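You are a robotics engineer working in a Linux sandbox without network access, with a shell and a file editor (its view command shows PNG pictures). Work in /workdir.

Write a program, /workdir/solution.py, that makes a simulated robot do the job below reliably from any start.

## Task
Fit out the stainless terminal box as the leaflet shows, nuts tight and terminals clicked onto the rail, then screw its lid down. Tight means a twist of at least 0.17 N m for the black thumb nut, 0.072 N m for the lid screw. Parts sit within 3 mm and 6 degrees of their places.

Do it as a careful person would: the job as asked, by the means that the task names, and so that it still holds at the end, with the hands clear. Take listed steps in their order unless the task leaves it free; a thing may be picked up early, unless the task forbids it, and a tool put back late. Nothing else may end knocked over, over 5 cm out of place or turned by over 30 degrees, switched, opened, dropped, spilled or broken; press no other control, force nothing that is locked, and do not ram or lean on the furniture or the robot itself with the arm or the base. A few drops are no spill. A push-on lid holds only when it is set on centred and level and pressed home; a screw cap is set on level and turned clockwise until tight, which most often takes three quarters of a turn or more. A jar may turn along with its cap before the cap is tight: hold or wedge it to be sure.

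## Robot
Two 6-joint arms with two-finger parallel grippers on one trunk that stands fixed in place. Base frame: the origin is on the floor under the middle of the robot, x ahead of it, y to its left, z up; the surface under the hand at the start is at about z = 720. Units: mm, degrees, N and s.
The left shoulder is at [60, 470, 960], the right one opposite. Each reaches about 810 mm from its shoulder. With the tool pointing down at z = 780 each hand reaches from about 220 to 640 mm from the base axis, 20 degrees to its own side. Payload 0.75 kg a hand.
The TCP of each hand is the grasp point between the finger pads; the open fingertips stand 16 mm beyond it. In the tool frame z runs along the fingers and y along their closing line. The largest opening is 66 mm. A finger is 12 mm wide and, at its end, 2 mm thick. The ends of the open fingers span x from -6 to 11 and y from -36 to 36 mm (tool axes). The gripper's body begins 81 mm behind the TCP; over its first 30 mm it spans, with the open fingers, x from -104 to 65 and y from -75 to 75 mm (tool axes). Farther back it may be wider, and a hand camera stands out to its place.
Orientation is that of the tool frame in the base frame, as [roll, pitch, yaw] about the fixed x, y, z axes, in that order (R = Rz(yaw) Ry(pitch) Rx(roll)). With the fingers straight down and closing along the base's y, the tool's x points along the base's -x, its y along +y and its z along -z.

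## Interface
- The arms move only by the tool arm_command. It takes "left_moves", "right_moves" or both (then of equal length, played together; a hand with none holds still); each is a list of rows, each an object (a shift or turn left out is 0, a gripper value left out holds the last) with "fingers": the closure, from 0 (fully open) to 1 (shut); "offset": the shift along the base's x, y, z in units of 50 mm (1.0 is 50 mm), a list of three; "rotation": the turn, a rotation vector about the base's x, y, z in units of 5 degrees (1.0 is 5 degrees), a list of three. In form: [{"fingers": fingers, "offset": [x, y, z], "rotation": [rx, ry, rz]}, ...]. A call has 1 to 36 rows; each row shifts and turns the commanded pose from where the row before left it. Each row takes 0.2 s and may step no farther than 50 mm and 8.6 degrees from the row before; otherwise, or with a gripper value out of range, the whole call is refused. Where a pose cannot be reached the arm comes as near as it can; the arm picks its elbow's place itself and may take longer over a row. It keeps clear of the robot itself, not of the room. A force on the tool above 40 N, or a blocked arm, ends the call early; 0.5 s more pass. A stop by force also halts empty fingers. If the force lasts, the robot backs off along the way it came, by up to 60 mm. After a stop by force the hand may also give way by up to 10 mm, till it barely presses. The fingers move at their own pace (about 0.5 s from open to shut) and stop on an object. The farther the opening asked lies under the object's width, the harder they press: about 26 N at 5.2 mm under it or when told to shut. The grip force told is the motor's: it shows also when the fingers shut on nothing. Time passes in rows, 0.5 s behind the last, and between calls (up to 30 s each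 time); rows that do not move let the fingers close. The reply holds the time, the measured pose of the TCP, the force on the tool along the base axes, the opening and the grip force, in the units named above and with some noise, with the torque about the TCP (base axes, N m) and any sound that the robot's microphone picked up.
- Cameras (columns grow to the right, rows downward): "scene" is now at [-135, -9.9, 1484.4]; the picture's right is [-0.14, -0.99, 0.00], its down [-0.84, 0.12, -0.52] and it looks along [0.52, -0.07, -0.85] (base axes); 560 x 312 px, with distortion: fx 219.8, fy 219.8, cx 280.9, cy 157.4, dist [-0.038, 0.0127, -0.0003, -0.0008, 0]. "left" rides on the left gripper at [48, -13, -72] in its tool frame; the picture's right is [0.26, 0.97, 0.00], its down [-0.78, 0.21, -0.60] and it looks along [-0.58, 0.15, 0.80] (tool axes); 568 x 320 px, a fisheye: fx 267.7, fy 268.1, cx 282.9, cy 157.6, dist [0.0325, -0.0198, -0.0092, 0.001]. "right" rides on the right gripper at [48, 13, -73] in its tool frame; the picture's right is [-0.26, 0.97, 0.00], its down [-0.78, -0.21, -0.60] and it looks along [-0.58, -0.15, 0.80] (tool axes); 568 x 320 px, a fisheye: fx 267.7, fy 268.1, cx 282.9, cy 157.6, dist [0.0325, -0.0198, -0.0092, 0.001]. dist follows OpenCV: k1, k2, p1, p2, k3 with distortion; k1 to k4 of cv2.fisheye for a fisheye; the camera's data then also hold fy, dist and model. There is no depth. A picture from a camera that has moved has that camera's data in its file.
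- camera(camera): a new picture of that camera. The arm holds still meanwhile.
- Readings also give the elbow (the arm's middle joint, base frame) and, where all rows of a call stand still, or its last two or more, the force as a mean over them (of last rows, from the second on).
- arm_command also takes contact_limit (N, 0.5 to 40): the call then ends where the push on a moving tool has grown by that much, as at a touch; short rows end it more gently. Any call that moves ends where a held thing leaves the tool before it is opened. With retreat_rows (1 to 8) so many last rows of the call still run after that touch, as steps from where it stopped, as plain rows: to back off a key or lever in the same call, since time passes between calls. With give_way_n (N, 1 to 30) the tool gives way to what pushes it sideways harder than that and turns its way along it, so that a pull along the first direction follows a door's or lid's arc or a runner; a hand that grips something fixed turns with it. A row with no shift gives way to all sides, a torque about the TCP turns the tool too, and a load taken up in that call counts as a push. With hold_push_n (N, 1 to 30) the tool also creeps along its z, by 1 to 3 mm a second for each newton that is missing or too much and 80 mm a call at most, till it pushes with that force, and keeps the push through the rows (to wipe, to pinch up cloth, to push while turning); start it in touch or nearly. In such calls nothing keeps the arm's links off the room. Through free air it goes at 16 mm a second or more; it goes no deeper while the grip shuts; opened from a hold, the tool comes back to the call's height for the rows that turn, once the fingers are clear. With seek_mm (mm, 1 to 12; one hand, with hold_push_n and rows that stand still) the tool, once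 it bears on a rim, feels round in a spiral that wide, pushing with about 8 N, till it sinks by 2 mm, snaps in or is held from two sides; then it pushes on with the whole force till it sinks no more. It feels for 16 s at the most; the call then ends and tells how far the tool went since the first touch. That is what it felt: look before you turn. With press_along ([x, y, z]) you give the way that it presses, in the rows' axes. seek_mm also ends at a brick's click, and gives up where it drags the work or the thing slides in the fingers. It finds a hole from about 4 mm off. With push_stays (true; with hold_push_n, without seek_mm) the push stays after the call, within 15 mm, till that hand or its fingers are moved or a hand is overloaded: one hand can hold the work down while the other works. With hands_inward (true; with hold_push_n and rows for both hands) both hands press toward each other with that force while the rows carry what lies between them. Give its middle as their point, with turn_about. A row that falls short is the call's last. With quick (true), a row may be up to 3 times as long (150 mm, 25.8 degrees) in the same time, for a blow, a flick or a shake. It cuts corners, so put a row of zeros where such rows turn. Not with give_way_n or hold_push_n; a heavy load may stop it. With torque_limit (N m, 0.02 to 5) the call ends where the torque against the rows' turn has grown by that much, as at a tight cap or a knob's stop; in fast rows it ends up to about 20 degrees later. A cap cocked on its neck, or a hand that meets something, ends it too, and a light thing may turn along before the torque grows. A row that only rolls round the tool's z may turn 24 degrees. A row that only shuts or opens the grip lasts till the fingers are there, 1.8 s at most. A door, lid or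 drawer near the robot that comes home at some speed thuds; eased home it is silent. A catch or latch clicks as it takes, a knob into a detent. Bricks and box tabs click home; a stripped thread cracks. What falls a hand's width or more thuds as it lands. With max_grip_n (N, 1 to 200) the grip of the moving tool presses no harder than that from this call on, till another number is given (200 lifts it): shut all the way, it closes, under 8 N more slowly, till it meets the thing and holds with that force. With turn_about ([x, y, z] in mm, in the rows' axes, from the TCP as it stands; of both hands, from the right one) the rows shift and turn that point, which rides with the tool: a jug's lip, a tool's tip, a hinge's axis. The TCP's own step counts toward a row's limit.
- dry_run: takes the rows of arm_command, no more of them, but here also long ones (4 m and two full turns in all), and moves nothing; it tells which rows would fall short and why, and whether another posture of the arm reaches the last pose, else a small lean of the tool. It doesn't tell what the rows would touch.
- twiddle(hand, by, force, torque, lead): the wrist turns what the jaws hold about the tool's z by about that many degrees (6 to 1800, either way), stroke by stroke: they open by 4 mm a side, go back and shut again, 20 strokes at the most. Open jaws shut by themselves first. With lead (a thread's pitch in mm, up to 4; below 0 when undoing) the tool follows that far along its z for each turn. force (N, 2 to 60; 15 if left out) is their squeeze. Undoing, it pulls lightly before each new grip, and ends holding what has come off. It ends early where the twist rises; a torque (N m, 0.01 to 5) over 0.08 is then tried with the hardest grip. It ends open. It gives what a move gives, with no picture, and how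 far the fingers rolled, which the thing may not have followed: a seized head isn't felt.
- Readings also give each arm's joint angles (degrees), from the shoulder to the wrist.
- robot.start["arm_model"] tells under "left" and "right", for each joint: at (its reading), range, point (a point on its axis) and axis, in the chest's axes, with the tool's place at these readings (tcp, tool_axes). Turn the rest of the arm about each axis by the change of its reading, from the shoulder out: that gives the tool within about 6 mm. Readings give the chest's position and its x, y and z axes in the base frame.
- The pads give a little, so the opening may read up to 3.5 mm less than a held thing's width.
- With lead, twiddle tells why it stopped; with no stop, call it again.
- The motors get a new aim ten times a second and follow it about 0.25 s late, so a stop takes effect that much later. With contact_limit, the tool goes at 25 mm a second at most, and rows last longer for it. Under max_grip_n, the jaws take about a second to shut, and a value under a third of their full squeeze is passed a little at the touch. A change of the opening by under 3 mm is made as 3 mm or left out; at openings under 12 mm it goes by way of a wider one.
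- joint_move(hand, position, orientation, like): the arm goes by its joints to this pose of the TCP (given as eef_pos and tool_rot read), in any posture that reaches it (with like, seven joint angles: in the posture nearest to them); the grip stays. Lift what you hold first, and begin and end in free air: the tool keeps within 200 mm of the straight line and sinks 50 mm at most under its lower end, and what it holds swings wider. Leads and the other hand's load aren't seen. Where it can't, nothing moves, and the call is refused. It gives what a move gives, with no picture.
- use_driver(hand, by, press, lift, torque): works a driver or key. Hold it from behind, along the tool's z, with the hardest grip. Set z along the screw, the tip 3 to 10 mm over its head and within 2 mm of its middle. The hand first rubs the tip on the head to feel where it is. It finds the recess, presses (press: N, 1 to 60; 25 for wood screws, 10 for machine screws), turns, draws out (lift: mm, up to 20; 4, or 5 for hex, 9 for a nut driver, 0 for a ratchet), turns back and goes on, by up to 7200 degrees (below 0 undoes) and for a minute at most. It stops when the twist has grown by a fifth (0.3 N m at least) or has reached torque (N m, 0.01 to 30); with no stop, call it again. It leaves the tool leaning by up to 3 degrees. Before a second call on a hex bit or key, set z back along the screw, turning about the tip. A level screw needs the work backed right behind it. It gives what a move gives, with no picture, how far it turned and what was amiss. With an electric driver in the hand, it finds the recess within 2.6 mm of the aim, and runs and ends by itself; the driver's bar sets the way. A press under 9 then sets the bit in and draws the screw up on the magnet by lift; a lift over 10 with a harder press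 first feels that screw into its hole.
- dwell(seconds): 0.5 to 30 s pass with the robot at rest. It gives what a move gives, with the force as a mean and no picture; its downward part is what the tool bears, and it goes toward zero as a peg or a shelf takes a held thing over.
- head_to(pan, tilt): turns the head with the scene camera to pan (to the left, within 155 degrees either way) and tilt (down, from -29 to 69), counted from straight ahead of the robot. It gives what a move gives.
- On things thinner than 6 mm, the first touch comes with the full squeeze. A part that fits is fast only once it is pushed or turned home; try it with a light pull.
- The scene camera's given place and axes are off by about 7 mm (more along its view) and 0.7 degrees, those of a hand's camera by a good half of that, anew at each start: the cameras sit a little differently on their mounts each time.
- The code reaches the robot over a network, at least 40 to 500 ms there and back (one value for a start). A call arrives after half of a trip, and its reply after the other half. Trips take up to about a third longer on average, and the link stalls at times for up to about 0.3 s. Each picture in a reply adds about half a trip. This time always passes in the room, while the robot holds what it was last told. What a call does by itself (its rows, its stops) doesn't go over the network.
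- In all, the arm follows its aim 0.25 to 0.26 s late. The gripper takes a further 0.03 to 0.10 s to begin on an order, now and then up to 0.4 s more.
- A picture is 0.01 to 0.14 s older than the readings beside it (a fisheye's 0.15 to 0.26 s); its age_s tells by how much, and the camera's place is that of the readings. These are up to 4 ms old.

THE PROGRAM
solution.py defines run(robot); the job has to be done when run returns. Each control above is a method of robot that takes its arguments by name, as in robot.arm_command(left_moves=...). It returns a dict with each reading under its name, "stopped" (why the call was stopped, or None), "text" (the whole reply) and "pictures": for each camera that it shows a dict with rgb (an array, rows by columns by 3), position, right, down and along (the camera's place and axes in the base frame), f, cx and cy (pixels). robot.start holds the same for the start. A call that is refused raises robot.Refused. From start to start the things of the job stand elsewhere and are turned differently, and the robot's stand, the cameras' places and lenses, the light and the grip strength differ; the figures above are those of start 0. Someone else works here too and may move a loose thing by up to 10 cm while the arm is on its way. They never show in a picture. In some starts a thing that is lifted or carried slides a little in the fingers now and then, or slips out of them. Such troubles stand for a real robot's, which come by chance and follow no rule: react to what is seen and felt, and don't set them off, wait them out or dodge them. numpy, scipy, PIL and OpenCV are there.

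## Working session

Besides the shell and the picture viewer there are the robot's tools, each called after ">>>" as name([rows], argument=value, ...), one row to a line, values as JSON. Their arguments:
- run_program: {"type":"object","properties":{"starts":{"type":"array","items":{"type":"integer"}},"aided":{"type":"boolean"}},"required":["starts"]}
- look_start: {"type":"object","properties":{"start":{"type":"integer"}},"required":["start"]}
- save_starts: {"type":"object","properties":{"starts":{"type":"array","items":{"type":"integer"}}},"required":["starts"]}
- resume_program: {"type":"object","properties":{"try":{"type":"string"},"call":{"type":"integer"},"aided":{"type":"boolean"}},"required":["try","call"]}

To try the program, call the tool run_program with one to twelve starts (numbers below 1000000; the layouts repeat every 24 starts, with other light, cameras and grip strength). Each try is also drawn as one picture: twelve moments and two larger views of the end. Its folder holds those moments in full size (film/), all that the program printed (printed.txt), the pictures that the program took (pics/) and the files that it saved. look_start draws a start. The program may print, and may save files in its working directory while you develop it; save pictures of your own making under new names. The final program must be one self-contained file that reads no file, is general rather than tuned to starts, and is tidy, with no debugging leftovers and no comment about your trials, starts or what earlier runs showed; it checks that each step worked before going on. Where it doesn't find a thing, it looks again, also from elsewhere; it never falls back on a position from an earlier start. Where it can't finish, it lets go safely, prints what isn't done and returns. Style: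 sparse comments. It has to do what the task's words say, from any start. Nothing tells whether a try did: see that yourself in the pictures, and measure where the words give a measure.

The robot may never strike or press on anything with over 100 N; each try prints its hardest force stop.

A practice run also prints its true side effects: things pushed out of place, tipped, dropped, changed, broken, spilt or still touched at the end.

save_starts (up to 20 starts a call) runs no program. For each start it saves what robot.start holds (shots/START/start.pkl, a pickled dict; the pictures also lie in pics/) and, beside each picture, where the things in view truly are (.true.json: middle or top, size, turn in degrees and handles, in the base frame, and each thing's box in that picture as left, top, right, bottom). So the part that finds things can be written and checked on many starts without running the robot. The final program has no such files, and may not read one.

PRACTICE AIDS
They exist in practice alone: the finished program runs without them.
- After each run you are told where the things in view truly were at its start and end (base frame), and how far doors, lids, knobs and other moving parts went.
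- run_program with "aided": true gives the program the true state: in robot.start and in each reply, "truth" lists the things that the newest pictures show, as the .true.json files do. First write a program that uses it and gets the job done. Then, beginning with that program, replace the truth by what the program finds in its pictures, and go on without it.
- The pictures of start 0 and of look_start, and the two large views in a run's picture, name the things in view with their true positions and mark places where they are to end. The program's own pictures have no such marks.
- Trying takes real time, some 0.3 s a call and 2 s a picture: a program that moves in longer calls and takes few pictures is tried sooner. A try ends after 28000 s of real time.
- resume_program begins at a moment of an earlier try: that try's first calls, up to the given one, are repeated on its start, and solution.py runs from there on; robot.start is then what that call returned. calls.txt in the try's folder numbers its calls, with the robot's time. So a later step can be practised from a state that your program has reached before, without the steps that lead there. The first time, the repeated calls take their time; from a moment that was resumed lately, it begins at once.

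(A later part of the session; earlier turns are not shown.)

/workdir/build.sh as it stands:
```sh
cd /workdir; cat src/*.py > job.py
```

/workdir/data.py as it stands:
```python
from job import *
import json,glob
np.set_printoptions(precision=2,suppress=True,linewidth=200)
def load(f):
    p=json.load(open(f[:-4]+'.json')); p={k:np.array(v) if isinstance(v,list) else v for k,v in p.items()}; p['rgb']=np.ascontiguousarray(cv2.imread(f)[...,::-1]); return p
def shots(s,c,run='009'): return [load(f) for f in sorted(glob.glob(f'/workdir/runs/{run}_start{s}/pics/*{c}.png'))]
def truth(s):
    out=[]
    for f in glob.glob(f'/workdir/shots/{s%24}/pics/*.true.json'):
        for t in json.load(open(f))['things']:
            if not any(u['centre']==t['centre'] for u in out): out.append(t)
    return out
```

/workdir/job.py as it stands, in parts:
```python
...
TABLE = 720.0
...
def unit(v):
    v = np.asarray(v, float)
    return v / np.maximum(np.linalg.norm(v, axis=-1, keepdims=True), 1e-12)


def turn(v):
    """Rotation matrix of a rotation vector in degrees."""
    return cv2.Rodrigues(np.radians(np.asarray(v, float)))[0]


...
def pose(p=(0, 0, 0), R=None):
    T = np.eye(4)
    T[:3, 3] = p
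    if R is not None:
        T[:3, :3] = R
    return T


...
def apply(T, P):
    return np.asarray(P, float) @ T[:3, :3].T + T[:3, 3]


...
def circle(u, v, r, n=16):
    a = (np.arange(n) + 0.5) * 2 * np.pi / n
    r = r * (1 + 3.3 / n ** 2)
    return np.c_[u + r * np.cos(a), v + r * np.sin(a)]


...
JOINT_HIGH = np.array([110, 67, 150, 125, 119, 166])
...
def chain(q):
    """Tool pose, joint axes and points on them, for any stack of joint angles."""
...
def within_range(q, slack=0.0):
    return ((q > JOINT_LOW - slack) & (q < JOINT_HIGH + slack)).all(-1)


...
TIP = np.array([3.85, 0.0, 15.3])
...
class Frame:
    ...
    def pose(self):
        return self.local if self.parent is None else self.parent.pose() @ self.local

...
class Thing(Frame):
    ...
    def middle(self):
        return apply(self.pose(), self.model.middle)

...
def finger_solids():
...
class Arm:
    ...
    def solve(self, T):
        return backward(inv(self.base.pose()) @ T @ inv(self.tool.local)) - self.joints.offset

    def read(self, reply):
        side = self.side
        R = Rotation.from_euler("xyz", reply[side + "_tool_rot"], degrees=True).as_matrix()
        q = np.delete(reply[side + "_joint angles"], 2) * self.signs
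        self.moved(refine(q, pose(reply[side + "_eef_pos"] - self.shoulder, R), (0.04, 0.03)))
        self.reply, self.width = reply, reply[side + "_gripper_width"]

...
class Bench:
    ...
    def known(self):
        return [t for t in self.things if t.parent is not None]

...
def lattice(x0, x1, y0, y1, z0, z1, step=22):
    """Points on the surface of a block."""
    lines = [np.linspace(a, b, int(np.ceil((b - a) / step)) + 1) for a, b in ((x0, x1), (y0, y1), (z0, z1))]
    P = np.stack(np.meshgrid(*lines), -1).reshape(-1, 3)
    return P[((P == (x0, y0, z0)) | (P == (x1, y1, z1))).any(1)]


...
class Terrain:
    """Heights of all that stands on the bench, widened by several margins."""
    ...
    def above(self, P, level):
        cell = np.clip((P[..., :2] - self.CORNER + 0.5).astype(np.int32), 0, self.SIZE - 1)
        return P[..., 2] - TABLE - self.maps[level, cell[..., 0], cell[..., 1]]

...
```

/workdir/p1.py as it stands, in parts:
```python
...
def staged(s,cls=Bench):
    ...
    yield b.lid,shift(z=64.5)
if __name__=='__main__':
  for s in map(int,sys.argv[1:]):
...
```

```bash
cd /workdir && sh build.sh && (timeout 500 python p1.py 0 1 7 10 13 14 > /tmp/a.txt 2>&1 & timeout 500 python p1.py 19 20 21 22 16 23 > /tmp/b.txt 2>&1; wait); cat /tmp/a.txt /tmp/b.txt; cat dev.py | head -80; cat exp.py; ls
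```

```text
0 17 mou[8]L30>30 | rai[0]R-5>-5 | cabFAIL[613.  12.] | lid[3]L25>25
1 19 mouFAIL[406. 303.] | rai[0]R-5>-5 | whiFAIL[ 710. -394.] | lid[7]L-10>-10 R0>0
7 19 mou[1]L5>5 | rai[0]L-5>-5 | gre[38]R*35>35 L0>0 L40>-50 L0>0 | bluFAIL[595. -35.] | whiFAIL[601.  99.] | lid[0]L0>0
10 19 mou[0]L5>5 | rai[0]L5>5 | whiFAIL[596. -25.] | cab[32]R*20>20 R0>0 | lid[0]L0>0
13 27 mouFAIL[394. 260.] | rai[3]R20>20 | thu[28]R*20>20 R*0>0 R*0>0 R*0>0 | lid[7]L0>0 R20>20
14 19 mouFAIL[269. 423.] | rai[1]L15>15 | gre[32]R*-30>-30 L-0>-0 L40>-50 L10>10 | lid[1]L15>15
19 19 mou[2]L15>15 | rai[2]R-15>-15 | bluFAIL[596. -99.] | lid[1]L15>15
20 20 mou[3]L15>15 | rai[11]L-5>-5 L15>15 | cabFAIL[620. -63.] | lid[1]L15>15
21 27 mouFAIL[410. 220.] | rai[6]L0>0 R15>15 | gre[40]R*35>35 L40>-50 R-30>-30 | cab[33]R*30>30 L10>10 | lid[7]L10>10 R15>15
22 17 mouFAIL[249. 375.] | rai[2]L10>10 | thuFAIL[519. -30.] | gre[34]R*35>35 R-50>40 R10>10 | lid[0]L5>5
16 25 mou[0]L5>5 | rai[15]L-25>-25 L10>10 | gre[35]R*-30>-30 R10>10 L10>10 L40>-50 | blu[36]R*30>30 R0>0 L10>10 L40>-50 | cab[31]L*-5>-5 L10>10 | lid[0]L0>0
23 22 mou[18]L0>0 R35>35 | rai[0]R5>5 | whi[34]R*20>20 R0>0 R40>-50 R0>0 | cab[31]R*35>35 R0>0 | lid[7]L-15>-15 R5>5
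import pickle,time
from data import *
def draw(view,bench,z=2,flip=True):
    im=cv2.resize(view.rgb[...,::-1],None,fx=z,fy=z,interpolation=cv2.INTER_CUBIC)
    items=[(t.model,t,bench.screens(view,t)) for t in bench.known() if view.faces(t)]+[(m,f,[]) for m,f in view.screens[:1]]
    for m,f,sc in items:
        P,D,o=edge_points(view,m,f.pose(),sc)
        for u,s in zip(view.project(apply(f.pose(),P)),o): cv2.circle(im,tuple(np.round(((u+.5)*z-.5)*16).astype(int)),8,(0,0,255) if s else (0,255,255),-1,cv2.LINE_AA,4)
    return np.ascontiguousarray(im[::-1,::-1]) if view.fisheye and flip else im
class Fake:
    def __init__(s,n): s.start=pickle.load(open(f'/workdir/shots/{n}/start.pkl','rb'))
    def camera(s,camera): return {'pictures':{camera:s.next}}
def feed(b,arm,p):
    b.robot.next=p; arm.moved(backward(shift(*-arm.shoulder)@camera_pose(p)@inv(arm.nominal_mount)))
NAME={'mounting plate':'mounting plate','terminal rail':'rail','cable entry':'cable entry','stainless lid':'lid','black thumb nut':'thumb nut','fuse terminal':'red terminal','end stop':'white terminal','stainless case':'box'}
def compare(b,tr):
    out=[]
    for t in tr:
        n=NAME.get(t['name'],t['name']); c=[u for u in b.known() if str(u)==n]
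        if not c: out.append(f'MISS {n}{t["centre"]}'); continue
        u=min(c,key=lambda u:np.linalg.norm(u.middle()-t['centre'])); d=np.linalg.norm((u.middle()-t['centre']))
        if d>5: out.append(f'{n}{t["centre"]} off {d:.0f}')
    return out
import job
FITS=[]
_obs=job.Fit.__init__
def _fit(s,view,T,points,*a,**k):
    _obs(s,view,T,points,*a,**k); FITS.append((s.quality,s.oddness,len(points[0]),s.d))
job.Fit.__init__=_fit
_track=job.track
TRACKS=[]
def _tr(view,frame,model,*a,**k):
    FITS.clear(); r=_track(view,frame,model,*a,**k)
    if FITS:
        f=max(FITS,key=lambda f:f[0]-.004*f[1]); TRACKS.append(f"{str(frame)[:5] if hasattr(frame,'kind') else 'fing'}{'' if r else '!'} {f[0]:.2f}/{f[1]:.0f}/{f[2]}")
    FITS.clear(); return r
job.track=_tr
def tracks():
    s=' '.join(TRACKS); TRACKS.clear(); return s
from harness import *
import harness
from dev import compare,truth
def opening(b,n,need):
    b.begin(); say('begun',[f1(a.joints.offset) for a in b.arms])
    b.search(lambda:all(t.parent for t in need(b)),380)
    say('missing',[str(u) for u in b.things if u.parent is None],compare(b,truth(n))); save(b,'surveyed')
def feel(arm,tag):
    r=arm.reply; F=np.array(r[arm.side+'_ft_force']); M=np.array(r[arm.side+'_torque']); T,ax,pt=chain(arm.q)
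    tau=np.cross(ax,T[:3,3]-pt)@F/1000+ax@M
    say(f'   FEEL {tag} w {arm.width} g {r[arm.side+"_grip_force"]} F',f1(F),'tau',f1(tau,2),'lag',f1(arm.aim-arm.q-arm.sag(arm.q),2),'tip',f1(apply(arm.pose(),TIP)))
def plate(b):
    s=Seat(b.box,shift(z=POST_TOP),9,60,shift(z=13)@spin(x=5))
    m=b.fetch([b.plate],lambda:[s.pose()],5); arm=m.arm; arm.twin=np.eye(4)
    for i in range(3):
        feel(arm,'plate'); b.recheck(arm); arm.line(shift(z=10)@arm.pose(),learn=False,rest=3)
    b.go(arm,arm.solve(b.aim(arm,s,s.clear))); feel(arm,'over'); b.recheck(arm,b.box)
    save(b,'plate offered'); b.insert(arm,s); b.lower(arm,s,-4); b.look(arm,[b.box,b.plate]); b.leave(arm,s,17); b.look(arm,[b.box,b.plate]); save(b,'plate in')
def rail(b,z=PLATE_TOP):
    s=Seat(b.box,shift(z=z),30-z,45)
    arm=b.offer([b.rail],s); save(b,'rail offered'); b.insert(arm,s); b.lower(arm,s,0); b.leave(arm,s,43); b.look(arm,[b.box,b.rail]); save(b,'rail in')
def around(arm,axis,degrees,step=6):
    T=arm.pose(); n=max(1,int(round(abs(degrees)/step)))
    return arm.solve(np.array([shift(*axis)@spin(z=a)@shift(*-axis)@T for a in np.linspace(0,degrees,n+1)[1:]]))
def start_thread(b,arm,s):
    t=arm.held; axis=s.pose()[:3,3]
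    feel(arm,'before'); arm.follow([arm.q],2,push=-3*EZ); feel(arm,'pressed'); b.look(arm,[b.box,t])
    for i in range(2):
        arm.follow(around(arm,axis,-30),1,push=-3*EZ); feel(arm,'turned')
    b.look(arm,[b.box,t]); arm.follow([arm.q],2,push=3*EZ); feel(arm,'pulled'); b.look(arm,[b.box,t]); arm.follow([arm.q],2,push=-3*EZ); feel(arm,'pressed')
    b.let_go(arm,s.frame,arm.grasp.width+8); t.fitted=True; t.loosen(spread(1,2)); b.back_off(arm,t,30); b.look(arm,[b.box,t]); save(b,'started'); return t
def turning(b,t,s,grasps,follow,strokes,limit,grip):
    ter=b.terrain(t); opening=grasps[0].width+8
    def centre(): return shift(*s.pose()[:2,3],t.pose()[2,3] if follow else s.pose()[2,3])
    cost,arm,g,yaws=best_stroke(ter,b.arms,s.pose()@shift(z=0),grasps,opening); R0=pose(R=s.pose()[:3,:3])
    say('STROKE',arm.side,f'{cost:.1f}',yaws[0],yaws[-1],'lean',lean(g.tool))
    tools=lambda:np.array([centre()@R0@spin(z=a)@g.tool for a in yaws])
    arm.opening=opening; b.go(arm,b.hover(ter,arm,tools()[0],30)); b.look(arm,[b.box,t]); arm.line(tools()[0]); hard=0; total=0
    for k in range(strokes):
        arm.settle(tools()[0],1.2,0.8,2,tries=2); path=arm.solve(tools())
        arm.jaws(0,max_grip_n=grip); feel(arm,f'shut {k}'); lag=0
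        step=10 if not hard and k>1 else 4
        for i in range(1,len(path),step):
            arm.follow(path[i:i+step],learn=False); total+=6*len(path[i:i+step]); feel(arm,f'turn {total}'); lag=abs((arm.aim-arm.q)[5])
            if lag>limit or arm.heard('crack'): hard+=1; break
        arm.follow([arm.q],learn=False); arm.jaws(opening)
        back=arm.solve(tools())[:min(i+step,len(path))][::-1]
        arm.follow(back[1::4].tolist()+[back[-1]],1)
        if k%2==0 or hard: t.loosen(spread(.1,.1,1,.1,.1,.1)); b.look(arm,[b.box,t]); say('  HEIGHT',f1(gap(t.pose(),s.pose())[:3]))
        if hard: save(b,'hard'); return arm,tools,g
    save(b,'turned'); return arm,tools,g
def clutch(b,t,arm,tools,opening,grips):
    for grip in grips:
        arm.settle(tools()[0],1.2,0.8,2,tries=2); path=arm.solve(tools()); arm.jaws(0,max_grip_n=grip); feel(arm,f'shut at {grip}')
        for i in range(1,min(9,len(path)-1),2):
            arm.follow(path[i:i+2],learn=False); feel(arm,f'clutch {i*6+6}')
        arm.follow([arm.q],learn=False); arm.jaws(opening); arm.follow(path[:i+1][::-1],1); b.look(arm,[b.box,t])
    arm.jaws(opening,max_grip_n=200); b.back_off(arm,t); save(b,'clutched')
def nut(b,i,z=RAIL_FLOOR):
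    s=Seat(b.box,shift(*STUDS[i],z),30-z,40)
    arm=b.offer([t for t in b.nuts if not t.fitted],s,7,4); save(b,'nut offered'); b.line_up(arm,s); b.lower(arm,s,0,3); t=start_thread(b,arm,s)
    arm,tools,g=turning(b,t,s,low_grip(0,0,18,24),True,24,1.6,12); clutch(b,t,arm,tools,32,(6,12,200))
def lid(b):
    s=Seat(b.box,shift(z=66),7.5,30)
    arm=b.offer([b.lid],s); save(b,'lid offered'); b.insert(arm,s); b.lower(arm,s,-2); b.leave(arm,s,30); b.look(arm,[b.box,b.lid]); save(b,'lid on')
def screw(b,i):
    s=Seat(b.box,shift(*LID_HOLES[i],76.5),10.5,28,shift(z=7))
    arm=b.offer([t for t in b.screws if not t.fitted],s,11,4); save(b,'screw offered'); b.insert(arm,s,2); b.lower(arm,s,0,3); t=start_thread(b,arm,s)
    s=Seat(b.box,s.local,0,0)
    arm,tools,g=turning(b,t,s,low_grip(0,0,.8,8),False,24,1.0,200); clutch(b,t,arm,tools,16,(12,200,200))
def terminal(b,i,z=22):
    s=Seat(b.box,shift(-52+13*i,0,z),5,40)
    arm=b.offer([t for t in b.terminals if not t.fitted and t.colour==ROW[i]],s); save(b,'terminal offered'); b.line_up(arm,s); b.lower(arm,s,0,3); feel(arm,'on rail'); b.look(arm,[b.box,arm.held]); q=arm.q
    for f in (4,8,12,16,20,25,30):
        arm.follow([q],1,push=-f*EZ); feel(arm,f'press {f}')
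        if arm.heard('click'): break
    b.recheck(arm,b.box); arm.follow([arm.q]*2,1,push=[-5*EZ,0*EZ]); feel(arm,'eased'); b.leave(arm,s,59); b.look(arm,[b.box]); save(b,'terminal in')
def first(b,n):
    if n==3: opening(b,n,lambda b:b.parts[:-2]); plate(b); rail(b); nut(b,1)
    if n==6: PLATE.grasps=grip((0,39.8,9),EY,12,leans=range(-45,50,5)); opening(b,n,lambda b:b.parts[:-2]); plate(b); rail(b); terminal(b,0)
    if n==4: SCREW.grasps=[g for g in SCREW.grasps if g.tool[2,0]<0.1 or g.tool[2,0]>.9]; opening(b,n,lambda b:b.parts[:-2]); lid(b); screw(b,1)
    if n==10: opening(b,n,lambda b:b.parts[:-2]); lid(b); screw(b,0)
    if n==11: opening(b,n,lambda b:b.parts[:-2]); rail(b,9); nut(b,1,10.5)
    if n==8: opening(b,n,lambda b:b.parts[:-2]); rail(b,9); terminal(b,0,19); terminal(b,1,19)
__pycache__
a_geom.py
ba.py
ba0.pkl
ba1.pkl
ba2.pkl
build.sh
c1.py
cal1.py
cal2.py
crop.py
data.py
dev.py
ed.py
exp.py
exp2.py
exp3.py
exp4.py
f0.py
f1.py
f2.py
f3.py
fing.pkl
g1.py
g2.py
g3.py
harness.py
id1.py
id2.py
id3.py
id4.py
job.py
k1.py
k2.py
k3.py
k4.py
k5.py
kin0.py
leaf.pkl
mont.py
ov.py
p1.py
p2.py
p3.py
p4.py
pics
r1.py
r2.py
r3.py
rec.py
runs
s1.py
s1b.py
s2.py
shapes0.py
shots
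sm.py
solution.py
src
start0
t1.py
t2.py
t3.py
t4.py
t5.py
t6.py
t7.py
t8.py
t9.py
tw.py
v
xlib.py
```

```bash
cd /workdir && cat > p5.py <<'EOF'
from p1 import *
def top(b,s):
    S=1.0; im=np.full((760,1300,3),255,np.uint8)
    def px(P): return np.c_[650-P[:,1]*S,760-(P[:,0]-50)*S].round().astype(np.int32)
    cv2.polylines(im,[px(apply(b.box.pose(),[(BENCH[0],BENCH[2],0),(BENCH[1],BENCH[2],0),(BENCH[1],BENCH[3],0),(BENCH[0],BENCH[3],0)]))],True,(0,160,0),1)
    for so in Terrain.STAND: cv2.polylines(im,[cv2.convexHull(px(so.points))],True,(120,120,120),1)
    col={'green':(0,160,0),'blue':(255,0,0),'red':(0,0,255),'orange':(0,120,255)}
    for t in b.known():
        for so in t.model.solids: cv2.polylines(im,[cv2.convexHull(px(apply(t.pose(),so.points)))],True,col.get(t.colour,(0,0,0)),1)
    for a in b.arms: cv2.circle(im,tuple(px(a.shoulder[None])[0]),601,(200,200,255),1)
    cv2.putText(im,str(s),(10,60),0,2,(0,0,0),3)
    return cv2.resize(im,None,fx=.5,fy=.5,interpolation=cv2.INTER_AREA)
if __name__=='__main__':
    ims=[top(staged(s),s) for s in map(int,sys.argv[1:])]
    while len(ims)%3: ims.append(ims[0]*0)
    cv2.imwrite('v/a.png',np.vstack([np.hstack(ims[i:i+3]) for i in range(0,len(ims),3)]))
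EOF
python p5.py 0 1 7 10 13 14 19 20 21 22 16 23
```

```text
(no output)
```

View /workdir/v/a.png

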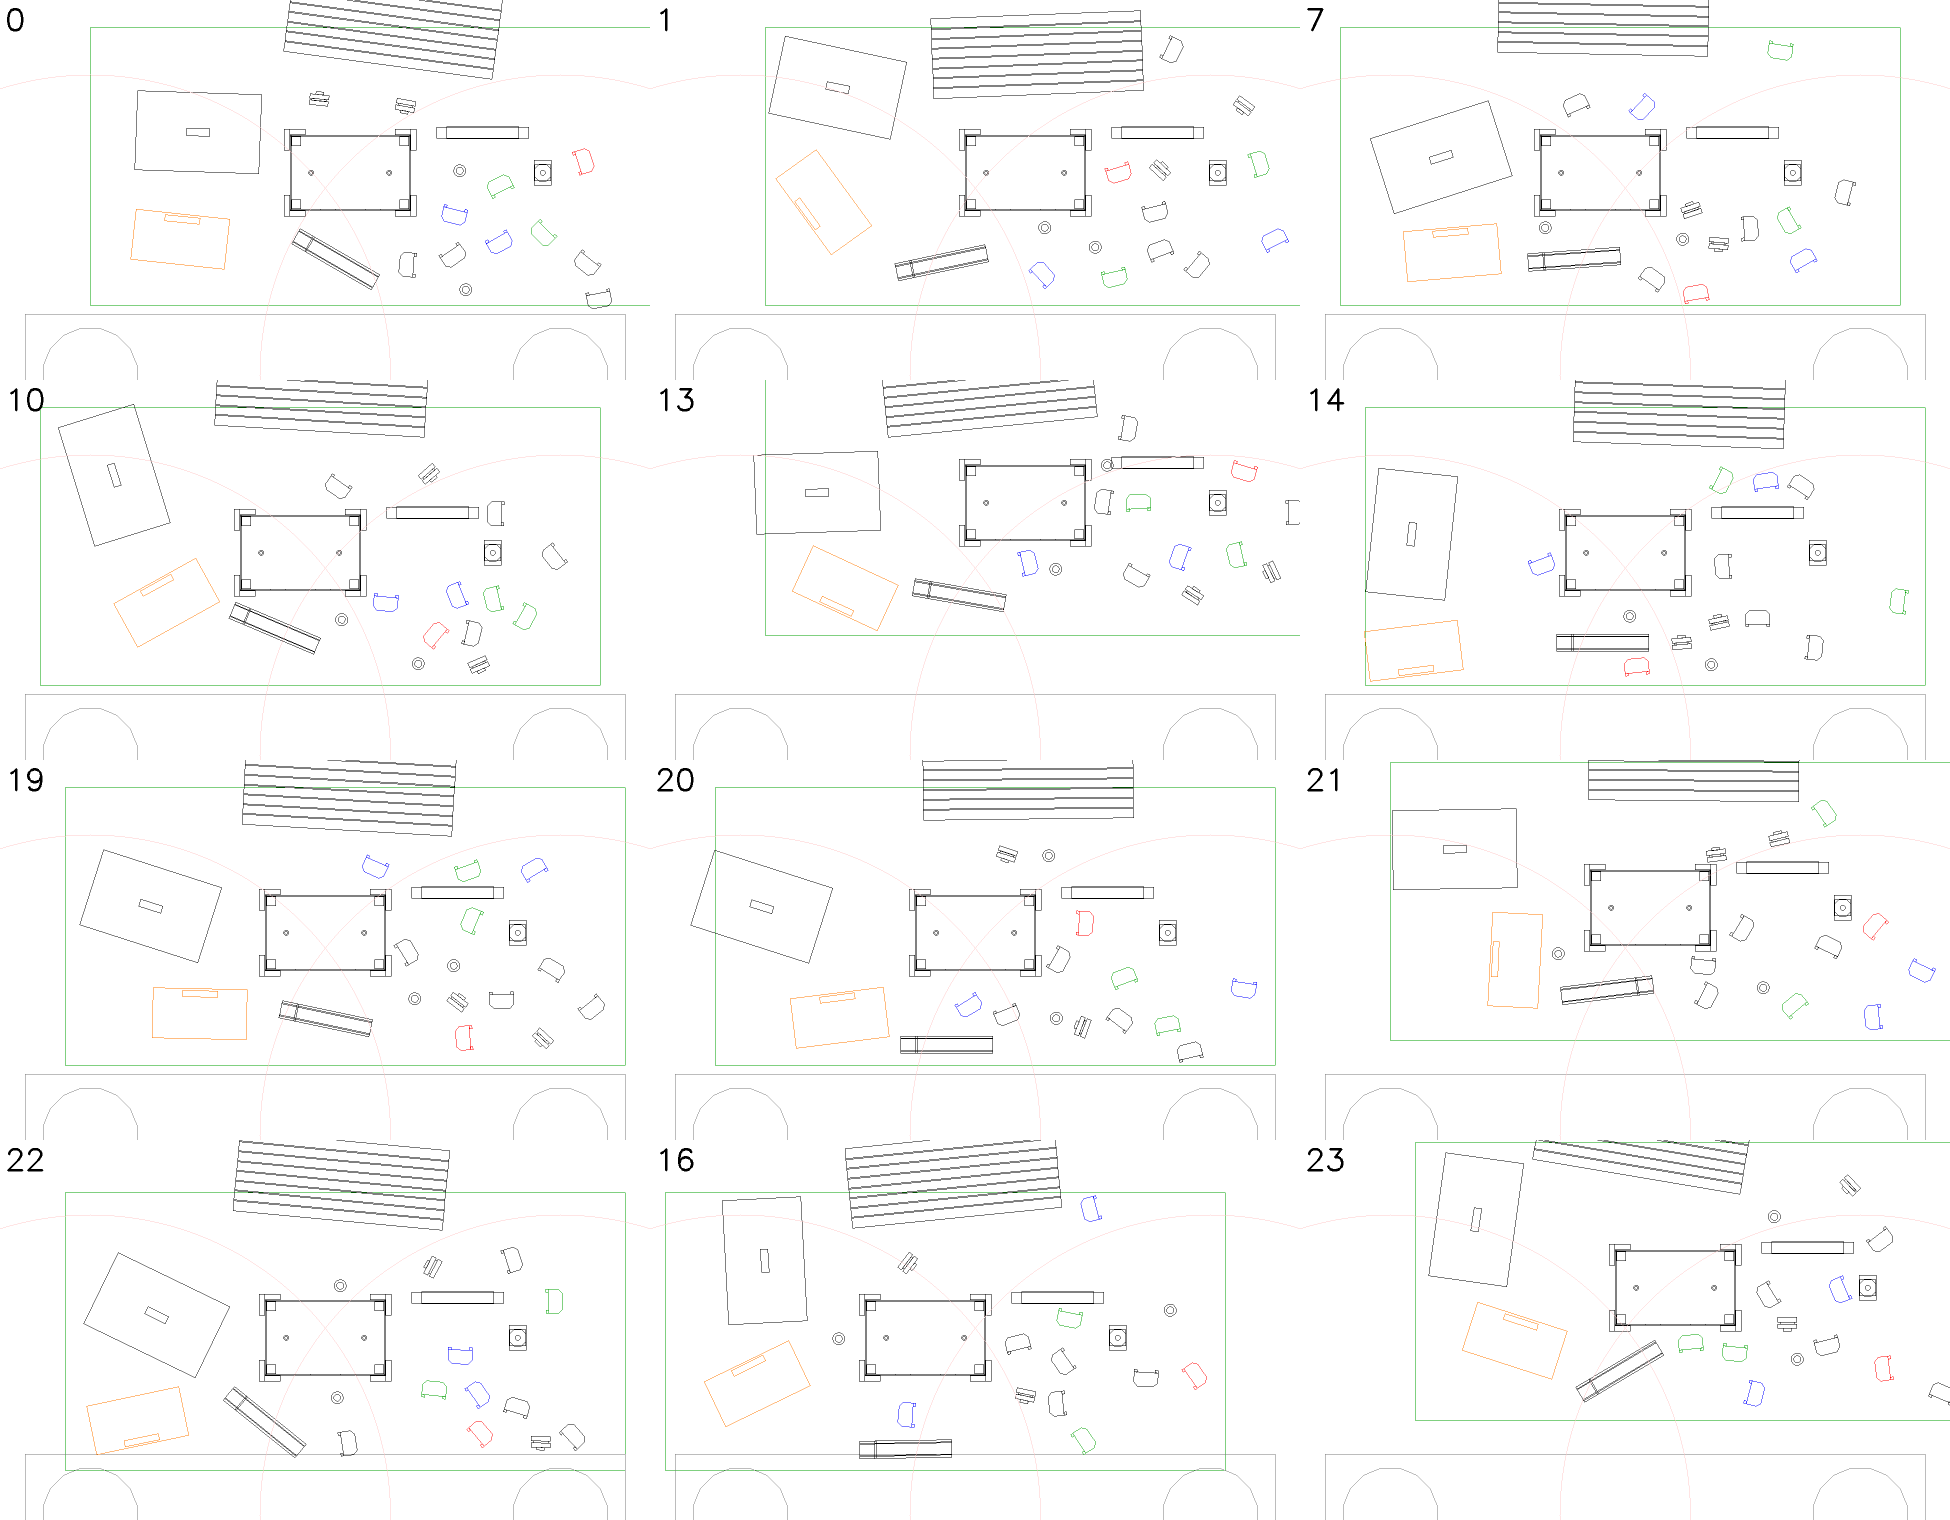

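```bash
cd /workdir && cat > p6.py <<'EOF'
from p1 import *
rng=np.random.default_rng(0)
def dense():
    (blade,_),(root,_)=finger_solids(); out=[]
    for S in (blade,root):
        f=np.linspace(0,1,9)[:,None,None,None]; P=(S[:,None]*f+S*(1-f)).reshape(-1,3); h=ConvexHull(S).equations
        P=P[((P@h[:,:3].T+h[:,3])>-.3).sum(1)>=2]; out.append(P[np.unique((P/3).round(),axis=0,return_index=True)[1]])
    F=np.concatenate(out)
    B=np.concatenate([lattice(-28,16,-75,75,-77,-76,5),lattice(38,66,-28,28,-63,-62,5),lattice(-113,-65,-21,21,-96,-95,8),lattice(-113,-65,-21,21,-140,-95,24),lattice(-62,30,-30,30,-190,-100,46)])
    return np.r_[F,F*(1,-1,1),B],np.repeat([.5,-.5,0],[len(F),len(F),len(B)])
HP,SL=dense()
def probe(s,xy,rolls=(0,10,20)):
    b=staged(s); th=min([t for t in b.parts if t.parent],key=lambda t:np.linalg.norm(t.middle()[:2]-xy))
    ter=Terrain([t for t in b.known() if t is not th and t.kind.mass<.05],b.box); C=apply(th.pose(),th.model.corners); top=C[:,2].max(); m=th.middle(); txt=''
    for roll in rolls:
      for amax in (0,.25,.5):
        n=30000; ang=rng.uniform((-180,-58,-roll),(180,48,roll),(n,3))
        Y=Rotation.from_euler('ZXY',ang[:,[0,2,1]],degrees=True).as_matrix()@turn((0,180,0))
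        y=unit(Y[:,:,1]*(1,1,0)); x=np.cross(y,EZ); e=(C-m)@y.T; w=np.ptp(e,axis=0); ex=np.abs((C-m)@x.T).max(0)
        tip=m+y*((e.max(0)+e.min(0))/2)[:,None]+x*(rng.uniform(-amax,amax,n)*ex)[:,None]
        op=np.minimum(w+8,65); drop=np.abs(Y[:,2,1])*w/2
        tip[:,2]=top-4.5-drop
        ok=(w<61)&(tip[:,2]-np.abs(Y[:,2,1])*op/2-5*np.abs(Y[:,2,0])>TABLE+.5)
        T=np.tile(np.eye(4),(n,1,1)); T[:,:3,:3]=Y; T[:,:3,3]=tip-Y@TIP; best=(-99,)
        for a in b.arms:
            q=a.solve(T); k=np.flatnonzero(ok&within_range(q))[:4000]
            if not len(k): continue
            P=HP@np.swapaxes(T[k,:3,:3],1,2)+T[k,None,:3,3]+(op[k,None]*SL)[...,None]*T[k,None,:3,1]
            h=ter.above(P,0); h[h==P[...,2]-TABLE]+=30; c=h.min(1)
            j=chain(q[k])[2]; fo=apply(a.base.pose(),np.linspace(j[:,2],j[:,3],8,axis=1)); c=np.where((ter.above(fo,5)>45).all(1),c,-90)
            i=c.argmax(); best=max(best,(c[i],a.side[0],np.degrees(np.arcsin(T[k[i],2,0])).round(),np.degrees(np.arcsin(T[k[i],2,1])).round(),w[k[i]].round(),q[k[i],2].round()))
        txt+=f' | r{roll} a{amax}: {best[0]:.0f}'+(' '+' '.join(map(str,best[1:])) if amax==.25 else '')
    print(s,th,m.round(),txt,flush=True)
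for s,xy in [(0,(613,12)),(1,(710,-394)),(7,(595,-35)),(7,(601,99)),(10,(596,-25)),(19,(596,-99)),(20,(620,-63)),(22,(519,-30))]: probe(s,xy)
EOF
timeout 550 python p6.py
```

```text
0 cable entry [613.  12. 737.]  | r0 a0: -16 | r0 a0.25: -14 l 39.0 -0.0 44.0 45.0 | r0 a0.5: -14 | r10 a0: -14 | r10 a0.25: -12 l 40.0 6.0 43.0 46.0 | r10 a0.5: -13 | r20 a0: -11 | r20 a0.25: -10 l 40.0 18.0 44.0 49.0 | r20 a0.5: -5
1 white terminal [ 710. -394.  726.]  | r0 a0: -82 | r0 a0.25: -78 r -22.0 0.0 51.0 49.0 | r0 a0.5: -77 | r10 a0: -84 | r10 a0.25: -80 r 29.0 0.0 47.0 63.0 | r10 a0.5: -78 | r20 a0: -86 | r20 a0.25: -79 r -24.0 -0.0 50.0 54.0 | r20 a0.5: -80
7 blue terminal [595. -35. 726.]  | r0 a0: -39 | r0 a0.25: -39 r -35.0 0.0 54.0 46.0 | r0 a0.5: -40 | r10 a0: -37 | r10 a0.25: -37 r 29.0 -4.0 54.0 45.0 | r10 a0.5: -36 | r20 a0: -38 | r20 a0.25: -38 r -34.0 4.0 53.0 46.0 | r20 a0.5: -39
7 white terminal [601.  99. 726.]  | r0 a0: 4 | r0 a0.25: -2 l -27.0 0.0 54.0 45.0 | r0 a0.5: 1 | r10 a0: 0 | r10 a0.25: 5 l -24.0 -2.0 54.0 42.0 | r10 a0.5: 10 | r20 a0: 1 | r20 a0.25: 1 l 20.0 5.0 53.0 43.0 | r20 a0.5: -1
10 white terminal [596. -25. 726.]  | r0 a0: -40 | r0 a0.25: -39 r 36.0 0.0 46.0 48.0 | r0 a0.5: -40 | r10 a0: -39 | r10 a0.25: -39 r 36.0 -4.0 39.0 49.0 | r10 a0.5: -39 | r20 a0: -39 | r20 a0.25: -38 r 33.0 -4.0 48.0 47.0 | r20 a0.5: -40
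19 blue terminal [596. -99. 726.]  | r0 a0: -5 | r0 a0.25: 8 r -42.0 -0.0 43.0 51.0 | r0 a0.5: 9 | r10 a0: 4 | r10 a0.25: 9 r -41.0 3.0 42.0 50.0 | r10 a0.5: 11 | r20 a0: 2 | r20 a0.25: 2 r 22.0 -4.0 53.0 44.0 | r20 a0.5: 1
20 cable entry [620. -63. 737.]  | r0 a0: 23 | r0 a0.25: 23 r -35.0 -0.0 32.0 42.0 | r0 a0.5: 23 | r10 a0: 26 | r10 a0.25: 22 r -38.0 9.0 35.0 47.0 | r10 a0.5: 24 | r20 a0: 35 | r20 a0.25: 36 r 23.0 -19.0 41.0 42.0 | r20 a0.5: 43
22 thumb nut [519. -30. 734.]  | r0 a0: -14 | r0 a0.25: -13 r -20.0 0.0 24.0 38.0 | r0 a0.5: -11 | r10 a0: -1 | r10 a0.25: -3 r -10.0 10.0 24.0 38.0 | r10 a0.5: -1 | r20 a0: 42 | r20 a0.25: 7 r -7.0 18.0 24.0 43.0 | r20 a0.5: 7
```

```bash
cd /workdir && python - <<'EOF'
import pickle,numpy as np
s=pickle.load(open('shots/7/start.pkl','rb'))
for k,v in s['arm_model']['right'].items(): print(k,np.round(v,2).tolist() if not isinstance(v,(str,dict)) else v)
print(s['right_joint angles'])
EOF
```

```text
at [60.22, 13.75, 0.0, 72.71, 0.02, 94.86, 59.92]
range [[-175.0, 175.0], [-104.0, 70.0], [0.0, 0.0], [2.0, 178.0], [-175.0, 175.0], [-105.0, 126.0], [-175.0, 175.0]]
point [[60.0, -470.0, -48.1], [60.0, -470.0, 0.0], [60.0, -470.0, 0.0], [124.1, -357.9, 277.2], [223.3, -184.6, 289.6], [272.9, -98.0, 295.8], [271.6, -100.1, 191.0]]
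axis [[0.0, 0.0, 1.0], [-0.87, 0.5, 0.0], [0.0, 0.0, 0.0], [-0.87, 0.5, 0.0], [0.5, 0.87, 0.06], [-0.87, 0.5, 0.0], [-0.01, -0.02, -1.0]]
  File "<stdin>", line 3, in <module>
    return _wrapfunc(a, 'round', decimals=decimals, out=out)
    return _wrapit(obj, method, *args, **kwds)
    result = getattr(arr, method)(*args, **kwds)
numpy._core._exceptions._UFuncOutputCastingError: Cannot cast ufunc 'multiply' output from dtype('float64') to dtype('bool') with casting rule 'same_kind'
```

```bash
cd /workdir && cat > p7.py <<'EOF'
import re
src=open('p6.py').read().split('def probe')[0]; exec(src)
import job
job.JOINT_HIGH[1]=69.5
def probe(s,xy,tips):
    b=staged(s); th=min([t for t in b.parts if t.parent],key=lambda t:np.linalg.norm(t.middle()[:2]-xy))
    ter=Terrain([t for t in b.known() if t is not th and t.kind.mass<.05],b.box); m=th.middle(); txt=''
    for d in tips:
        n=60000; ang=rng.uniform((-180,-58,-58),(180,58,58),(n,3))
        Y=Rotation.from_euler('ZXY',ang[:,[0,2,1]],degrees=True).as_matrix()@turn((0,180,0))
        tip=np.r_[m[:2]+d[:2],TABLE+d[2]]
        T=np.tile(np.eye(4),(n,1,1)); T[:,:3,:3]=Y; T[:,:3,3]=tip-Y@TIP; best=(-99,)
        for a in b.arms:
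            q=a.solve(T); k=np.flatnonzero(within_range(q))[:6000]
            if not len(k): continue
            P=HP@np.swapaxes(T[k,:3,:3],1,2)+T[k,None,:3,3]
            h=ter.above(P,0); h[h==P[...,2]-TABLE]+=30*(h[h==P[...,2]-TABLE]>0); c=h.min(1)
            j=chain(q[k])[2]; fo=apply(a.base.pose(),np.linspace(j[:,2],j[:,3],8,axis=1)); c=np.where((ter.above(fo,5)>45).all(1),c,-90)
            i=c.argmax(); best=max(best,(c[i],a.side[0],np.degrees(np.arcsin(T[k[i],2,0])).round(),np.degrees(np.arcsin(T[k[i],2,1])).round(),q[k[i],1].round()))
        txt+=f' | {d}: {best[0]:.0f} '+' '.join(map(str,best[1:]))
    print(s,th,m.round(),txt,flush=True)
for s,xy,sg,h in [(0,(613,12),-1,20),(1,(710,-394),1,7),(7,(595,-35),1,7),(7,(601,99),-1,7),(10,(596,-25),1,7),(19,(596,-99),1,7),(22,(519,-30),1,15)]: probe(s,xy,[(0,0,h+6),(0,sg*28,h),(10,sg*28,h),(0,-sg*28,h)])
EOF
timeout 550 python p7.py
```

```text
0 cable entry [613.  12. 737.]  | (0, 0, 26): 32 l -8.0 50.0 68.0 | (0, -28, 20): 49 r 14.0 -37.0 69.0 | (10, -28, 20): 49 r 9.0 -47.0 69.0 | (0, 28, 20): 48 l 26.0 -24.0 68.0
1 white terminal [ 710. -394.  726.]  | (0, 0, 13): 25 r 1.0 -22.0 64.0 | (0, 28, 7): 19 r -8.0 -33.0 58.0 | (10, 28, 7): -56 r -10.0 -34.0 60.0 | (0, -28, 7): 36 r -9.0 26.0 61.0
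7 blue terminal [595. -35. 726.]  | (0, 0, 13): 38 r -21.0 41.0 68.0 | (0, 28, 7): -18 l -20.0 -48.0 69.0 | (10, 28, 7): -24 r 40.0 -20.0 69.0 | (0, -28, 7): 36 r 9.0 -25.0 69.0
7 white terminal [601.  99. 726.]  | (0, 0, 13): 43 l -0.0 29.0 65.0 | (0, -28, 7): 34 l 13.0 26.0 65.0 | (10, -28, 7): 36 l 13.0 24.0 68.0 | (0, 28, 7): 37 l 2.0 20.0 64.0
10 white terminal [596. -25. 726.]  | (0, 0, 13): 25 r -43.0 -25.0 69.0 | (0, 28, 7): 21 l -16.0 -43.0 68.0 | (10, 28, 7): -23 l 38.0 25.0 69.0 | (0, -28, 7): 36 r -12.0 40.0 66.0
19 blue terminal [596. -99. 726.]  | (0, 0, 13): 43 r -5.0 -21.0 67.0 | (0, 28, 7): 35 r 3.0 -28.0 67.0 | (10, 28, 7): 37 r -0.0 -28.0 69.0 | (0, -28, 7): 37 r 0.0 -26.0 62.0
22 thumb nut [519. -30. 734.]  | (0, 0, 21): 51 r -4.0 -30.0 65.0 | (0, 28, 15): 45 r -1.0 42.0 66.0 | (10, 28, 15): 37 r 3.0 -32.0 66.0 | (0, -28, 15): 45 r 2.0 -46.0 65.0
```

```bash
cd /workdir && sed -i 's/^HP,SL=dense()/HP,SL=dense(); import job; job.JOINT_HIGH[1]=69.5/; s/rolls=(0,10,20)/rolls=(0,10,20,30)/; s/for amax in (0,.25,.5)/for amax in (.25,)/; s/n=30000; ang/n=150000; ang/; s/\[:4000\]/[:8000]/' p6.py && timeout 550 python p6.py
```

```text
0 cable entry [613.  12. 737.]  | r0 a0.25: -12 l 36.0 0.0 43.0 39.0 | r10 a0.25: -9 l 37.0 10.0 43.0 42.0 | r20 a0.25: -4 l 39.0 19.0 44.0 46.0 | r30 a0.25: 4 l 31.0 29.0 44.0 46.0
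1 white terminal [ 710. -394.  726.]  | r0 a0.25: -78 r -22.0 0.0 50.0 50.0 | r10 a0.25: -80 r 34.0 -2.0 46.0 70.0 | r20 a0.25: -81 r -29.0 3.0 46.0 60.0 | r30 a0.25: -80 r 34.0 -0.0 47.0 69.0
7 blue terminal [595. -35. 726.]  | r0 a0.25: -35 r 32.0 0.0 54.0 43.0 | r10 a0.25: -33 r 30.0 -3.0 54.0 41.0 | r20 a0.25: -34 r -31.0 4.0 53.0 41.0 | r30 a0.25: -34 r 32.0 -1.0 54.0 41.0
7 white terminal [601.  99. 726.]  | r0 a0.25: 11 l -24.0 -0.0 54.0 39.0 | r10 a0.25: 10 l -22.0 -1.0 54.0 38.0 | r20 a0.25: 9 l 17.0 5.0 54.0 37.0 | r30 a0.25: 11 l 20.0 5.0 54.0 39.0
10 white terminal [596. -25. 726.]  | r0 a0.25: -36 r 34.0 0.0 47.0 42.0 | r10 a0.25: -34 r 32.0 -4.0 49.0 43.0 | r20 a0.25: -35 r 33.0 -2.0 49.0 42.0 | r30 a0.25: -33 r 30.0 -5.0 48.0 42.0
19 blue terminal [596. -99. 726.]  | r0 a0.25: 11 r -38.0 0.0 44.0 46.0 | r10 a0.25: 13 r -37.0 5.0 40.0 46.0 | r20 a0.25: 13 r -38.0 5.0 41.0 44.0 | r30 a0.25: 12 r -40.0 5.0 41.0 47.0
20 cable entry [620. -63. 737.]  | r0 a0.25: 27 r -31.0 0.0 33.0 37.0 | r10 a0.25: 39 r 27.0 -9.0 43.0 37.0 | r20 a0.25: 45 r 22.0 -14.0 43.0 36.0 | r30 a0.25: 45 r 21.0 -16.0 43.0 37.0
22 thumb nut [519. -30. 734.]  | r0 a0.25: -10 r -18.0 0.0 24.0 34.0 | r10 a0.25: 1 r -9.0 10.0 24.0 36.0 | r20 a0.25: 42 r -3.0 19.0 24.0 40.0 | r30 a0.25: 32 r -9.0 -29.0 24.0 40.0
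```

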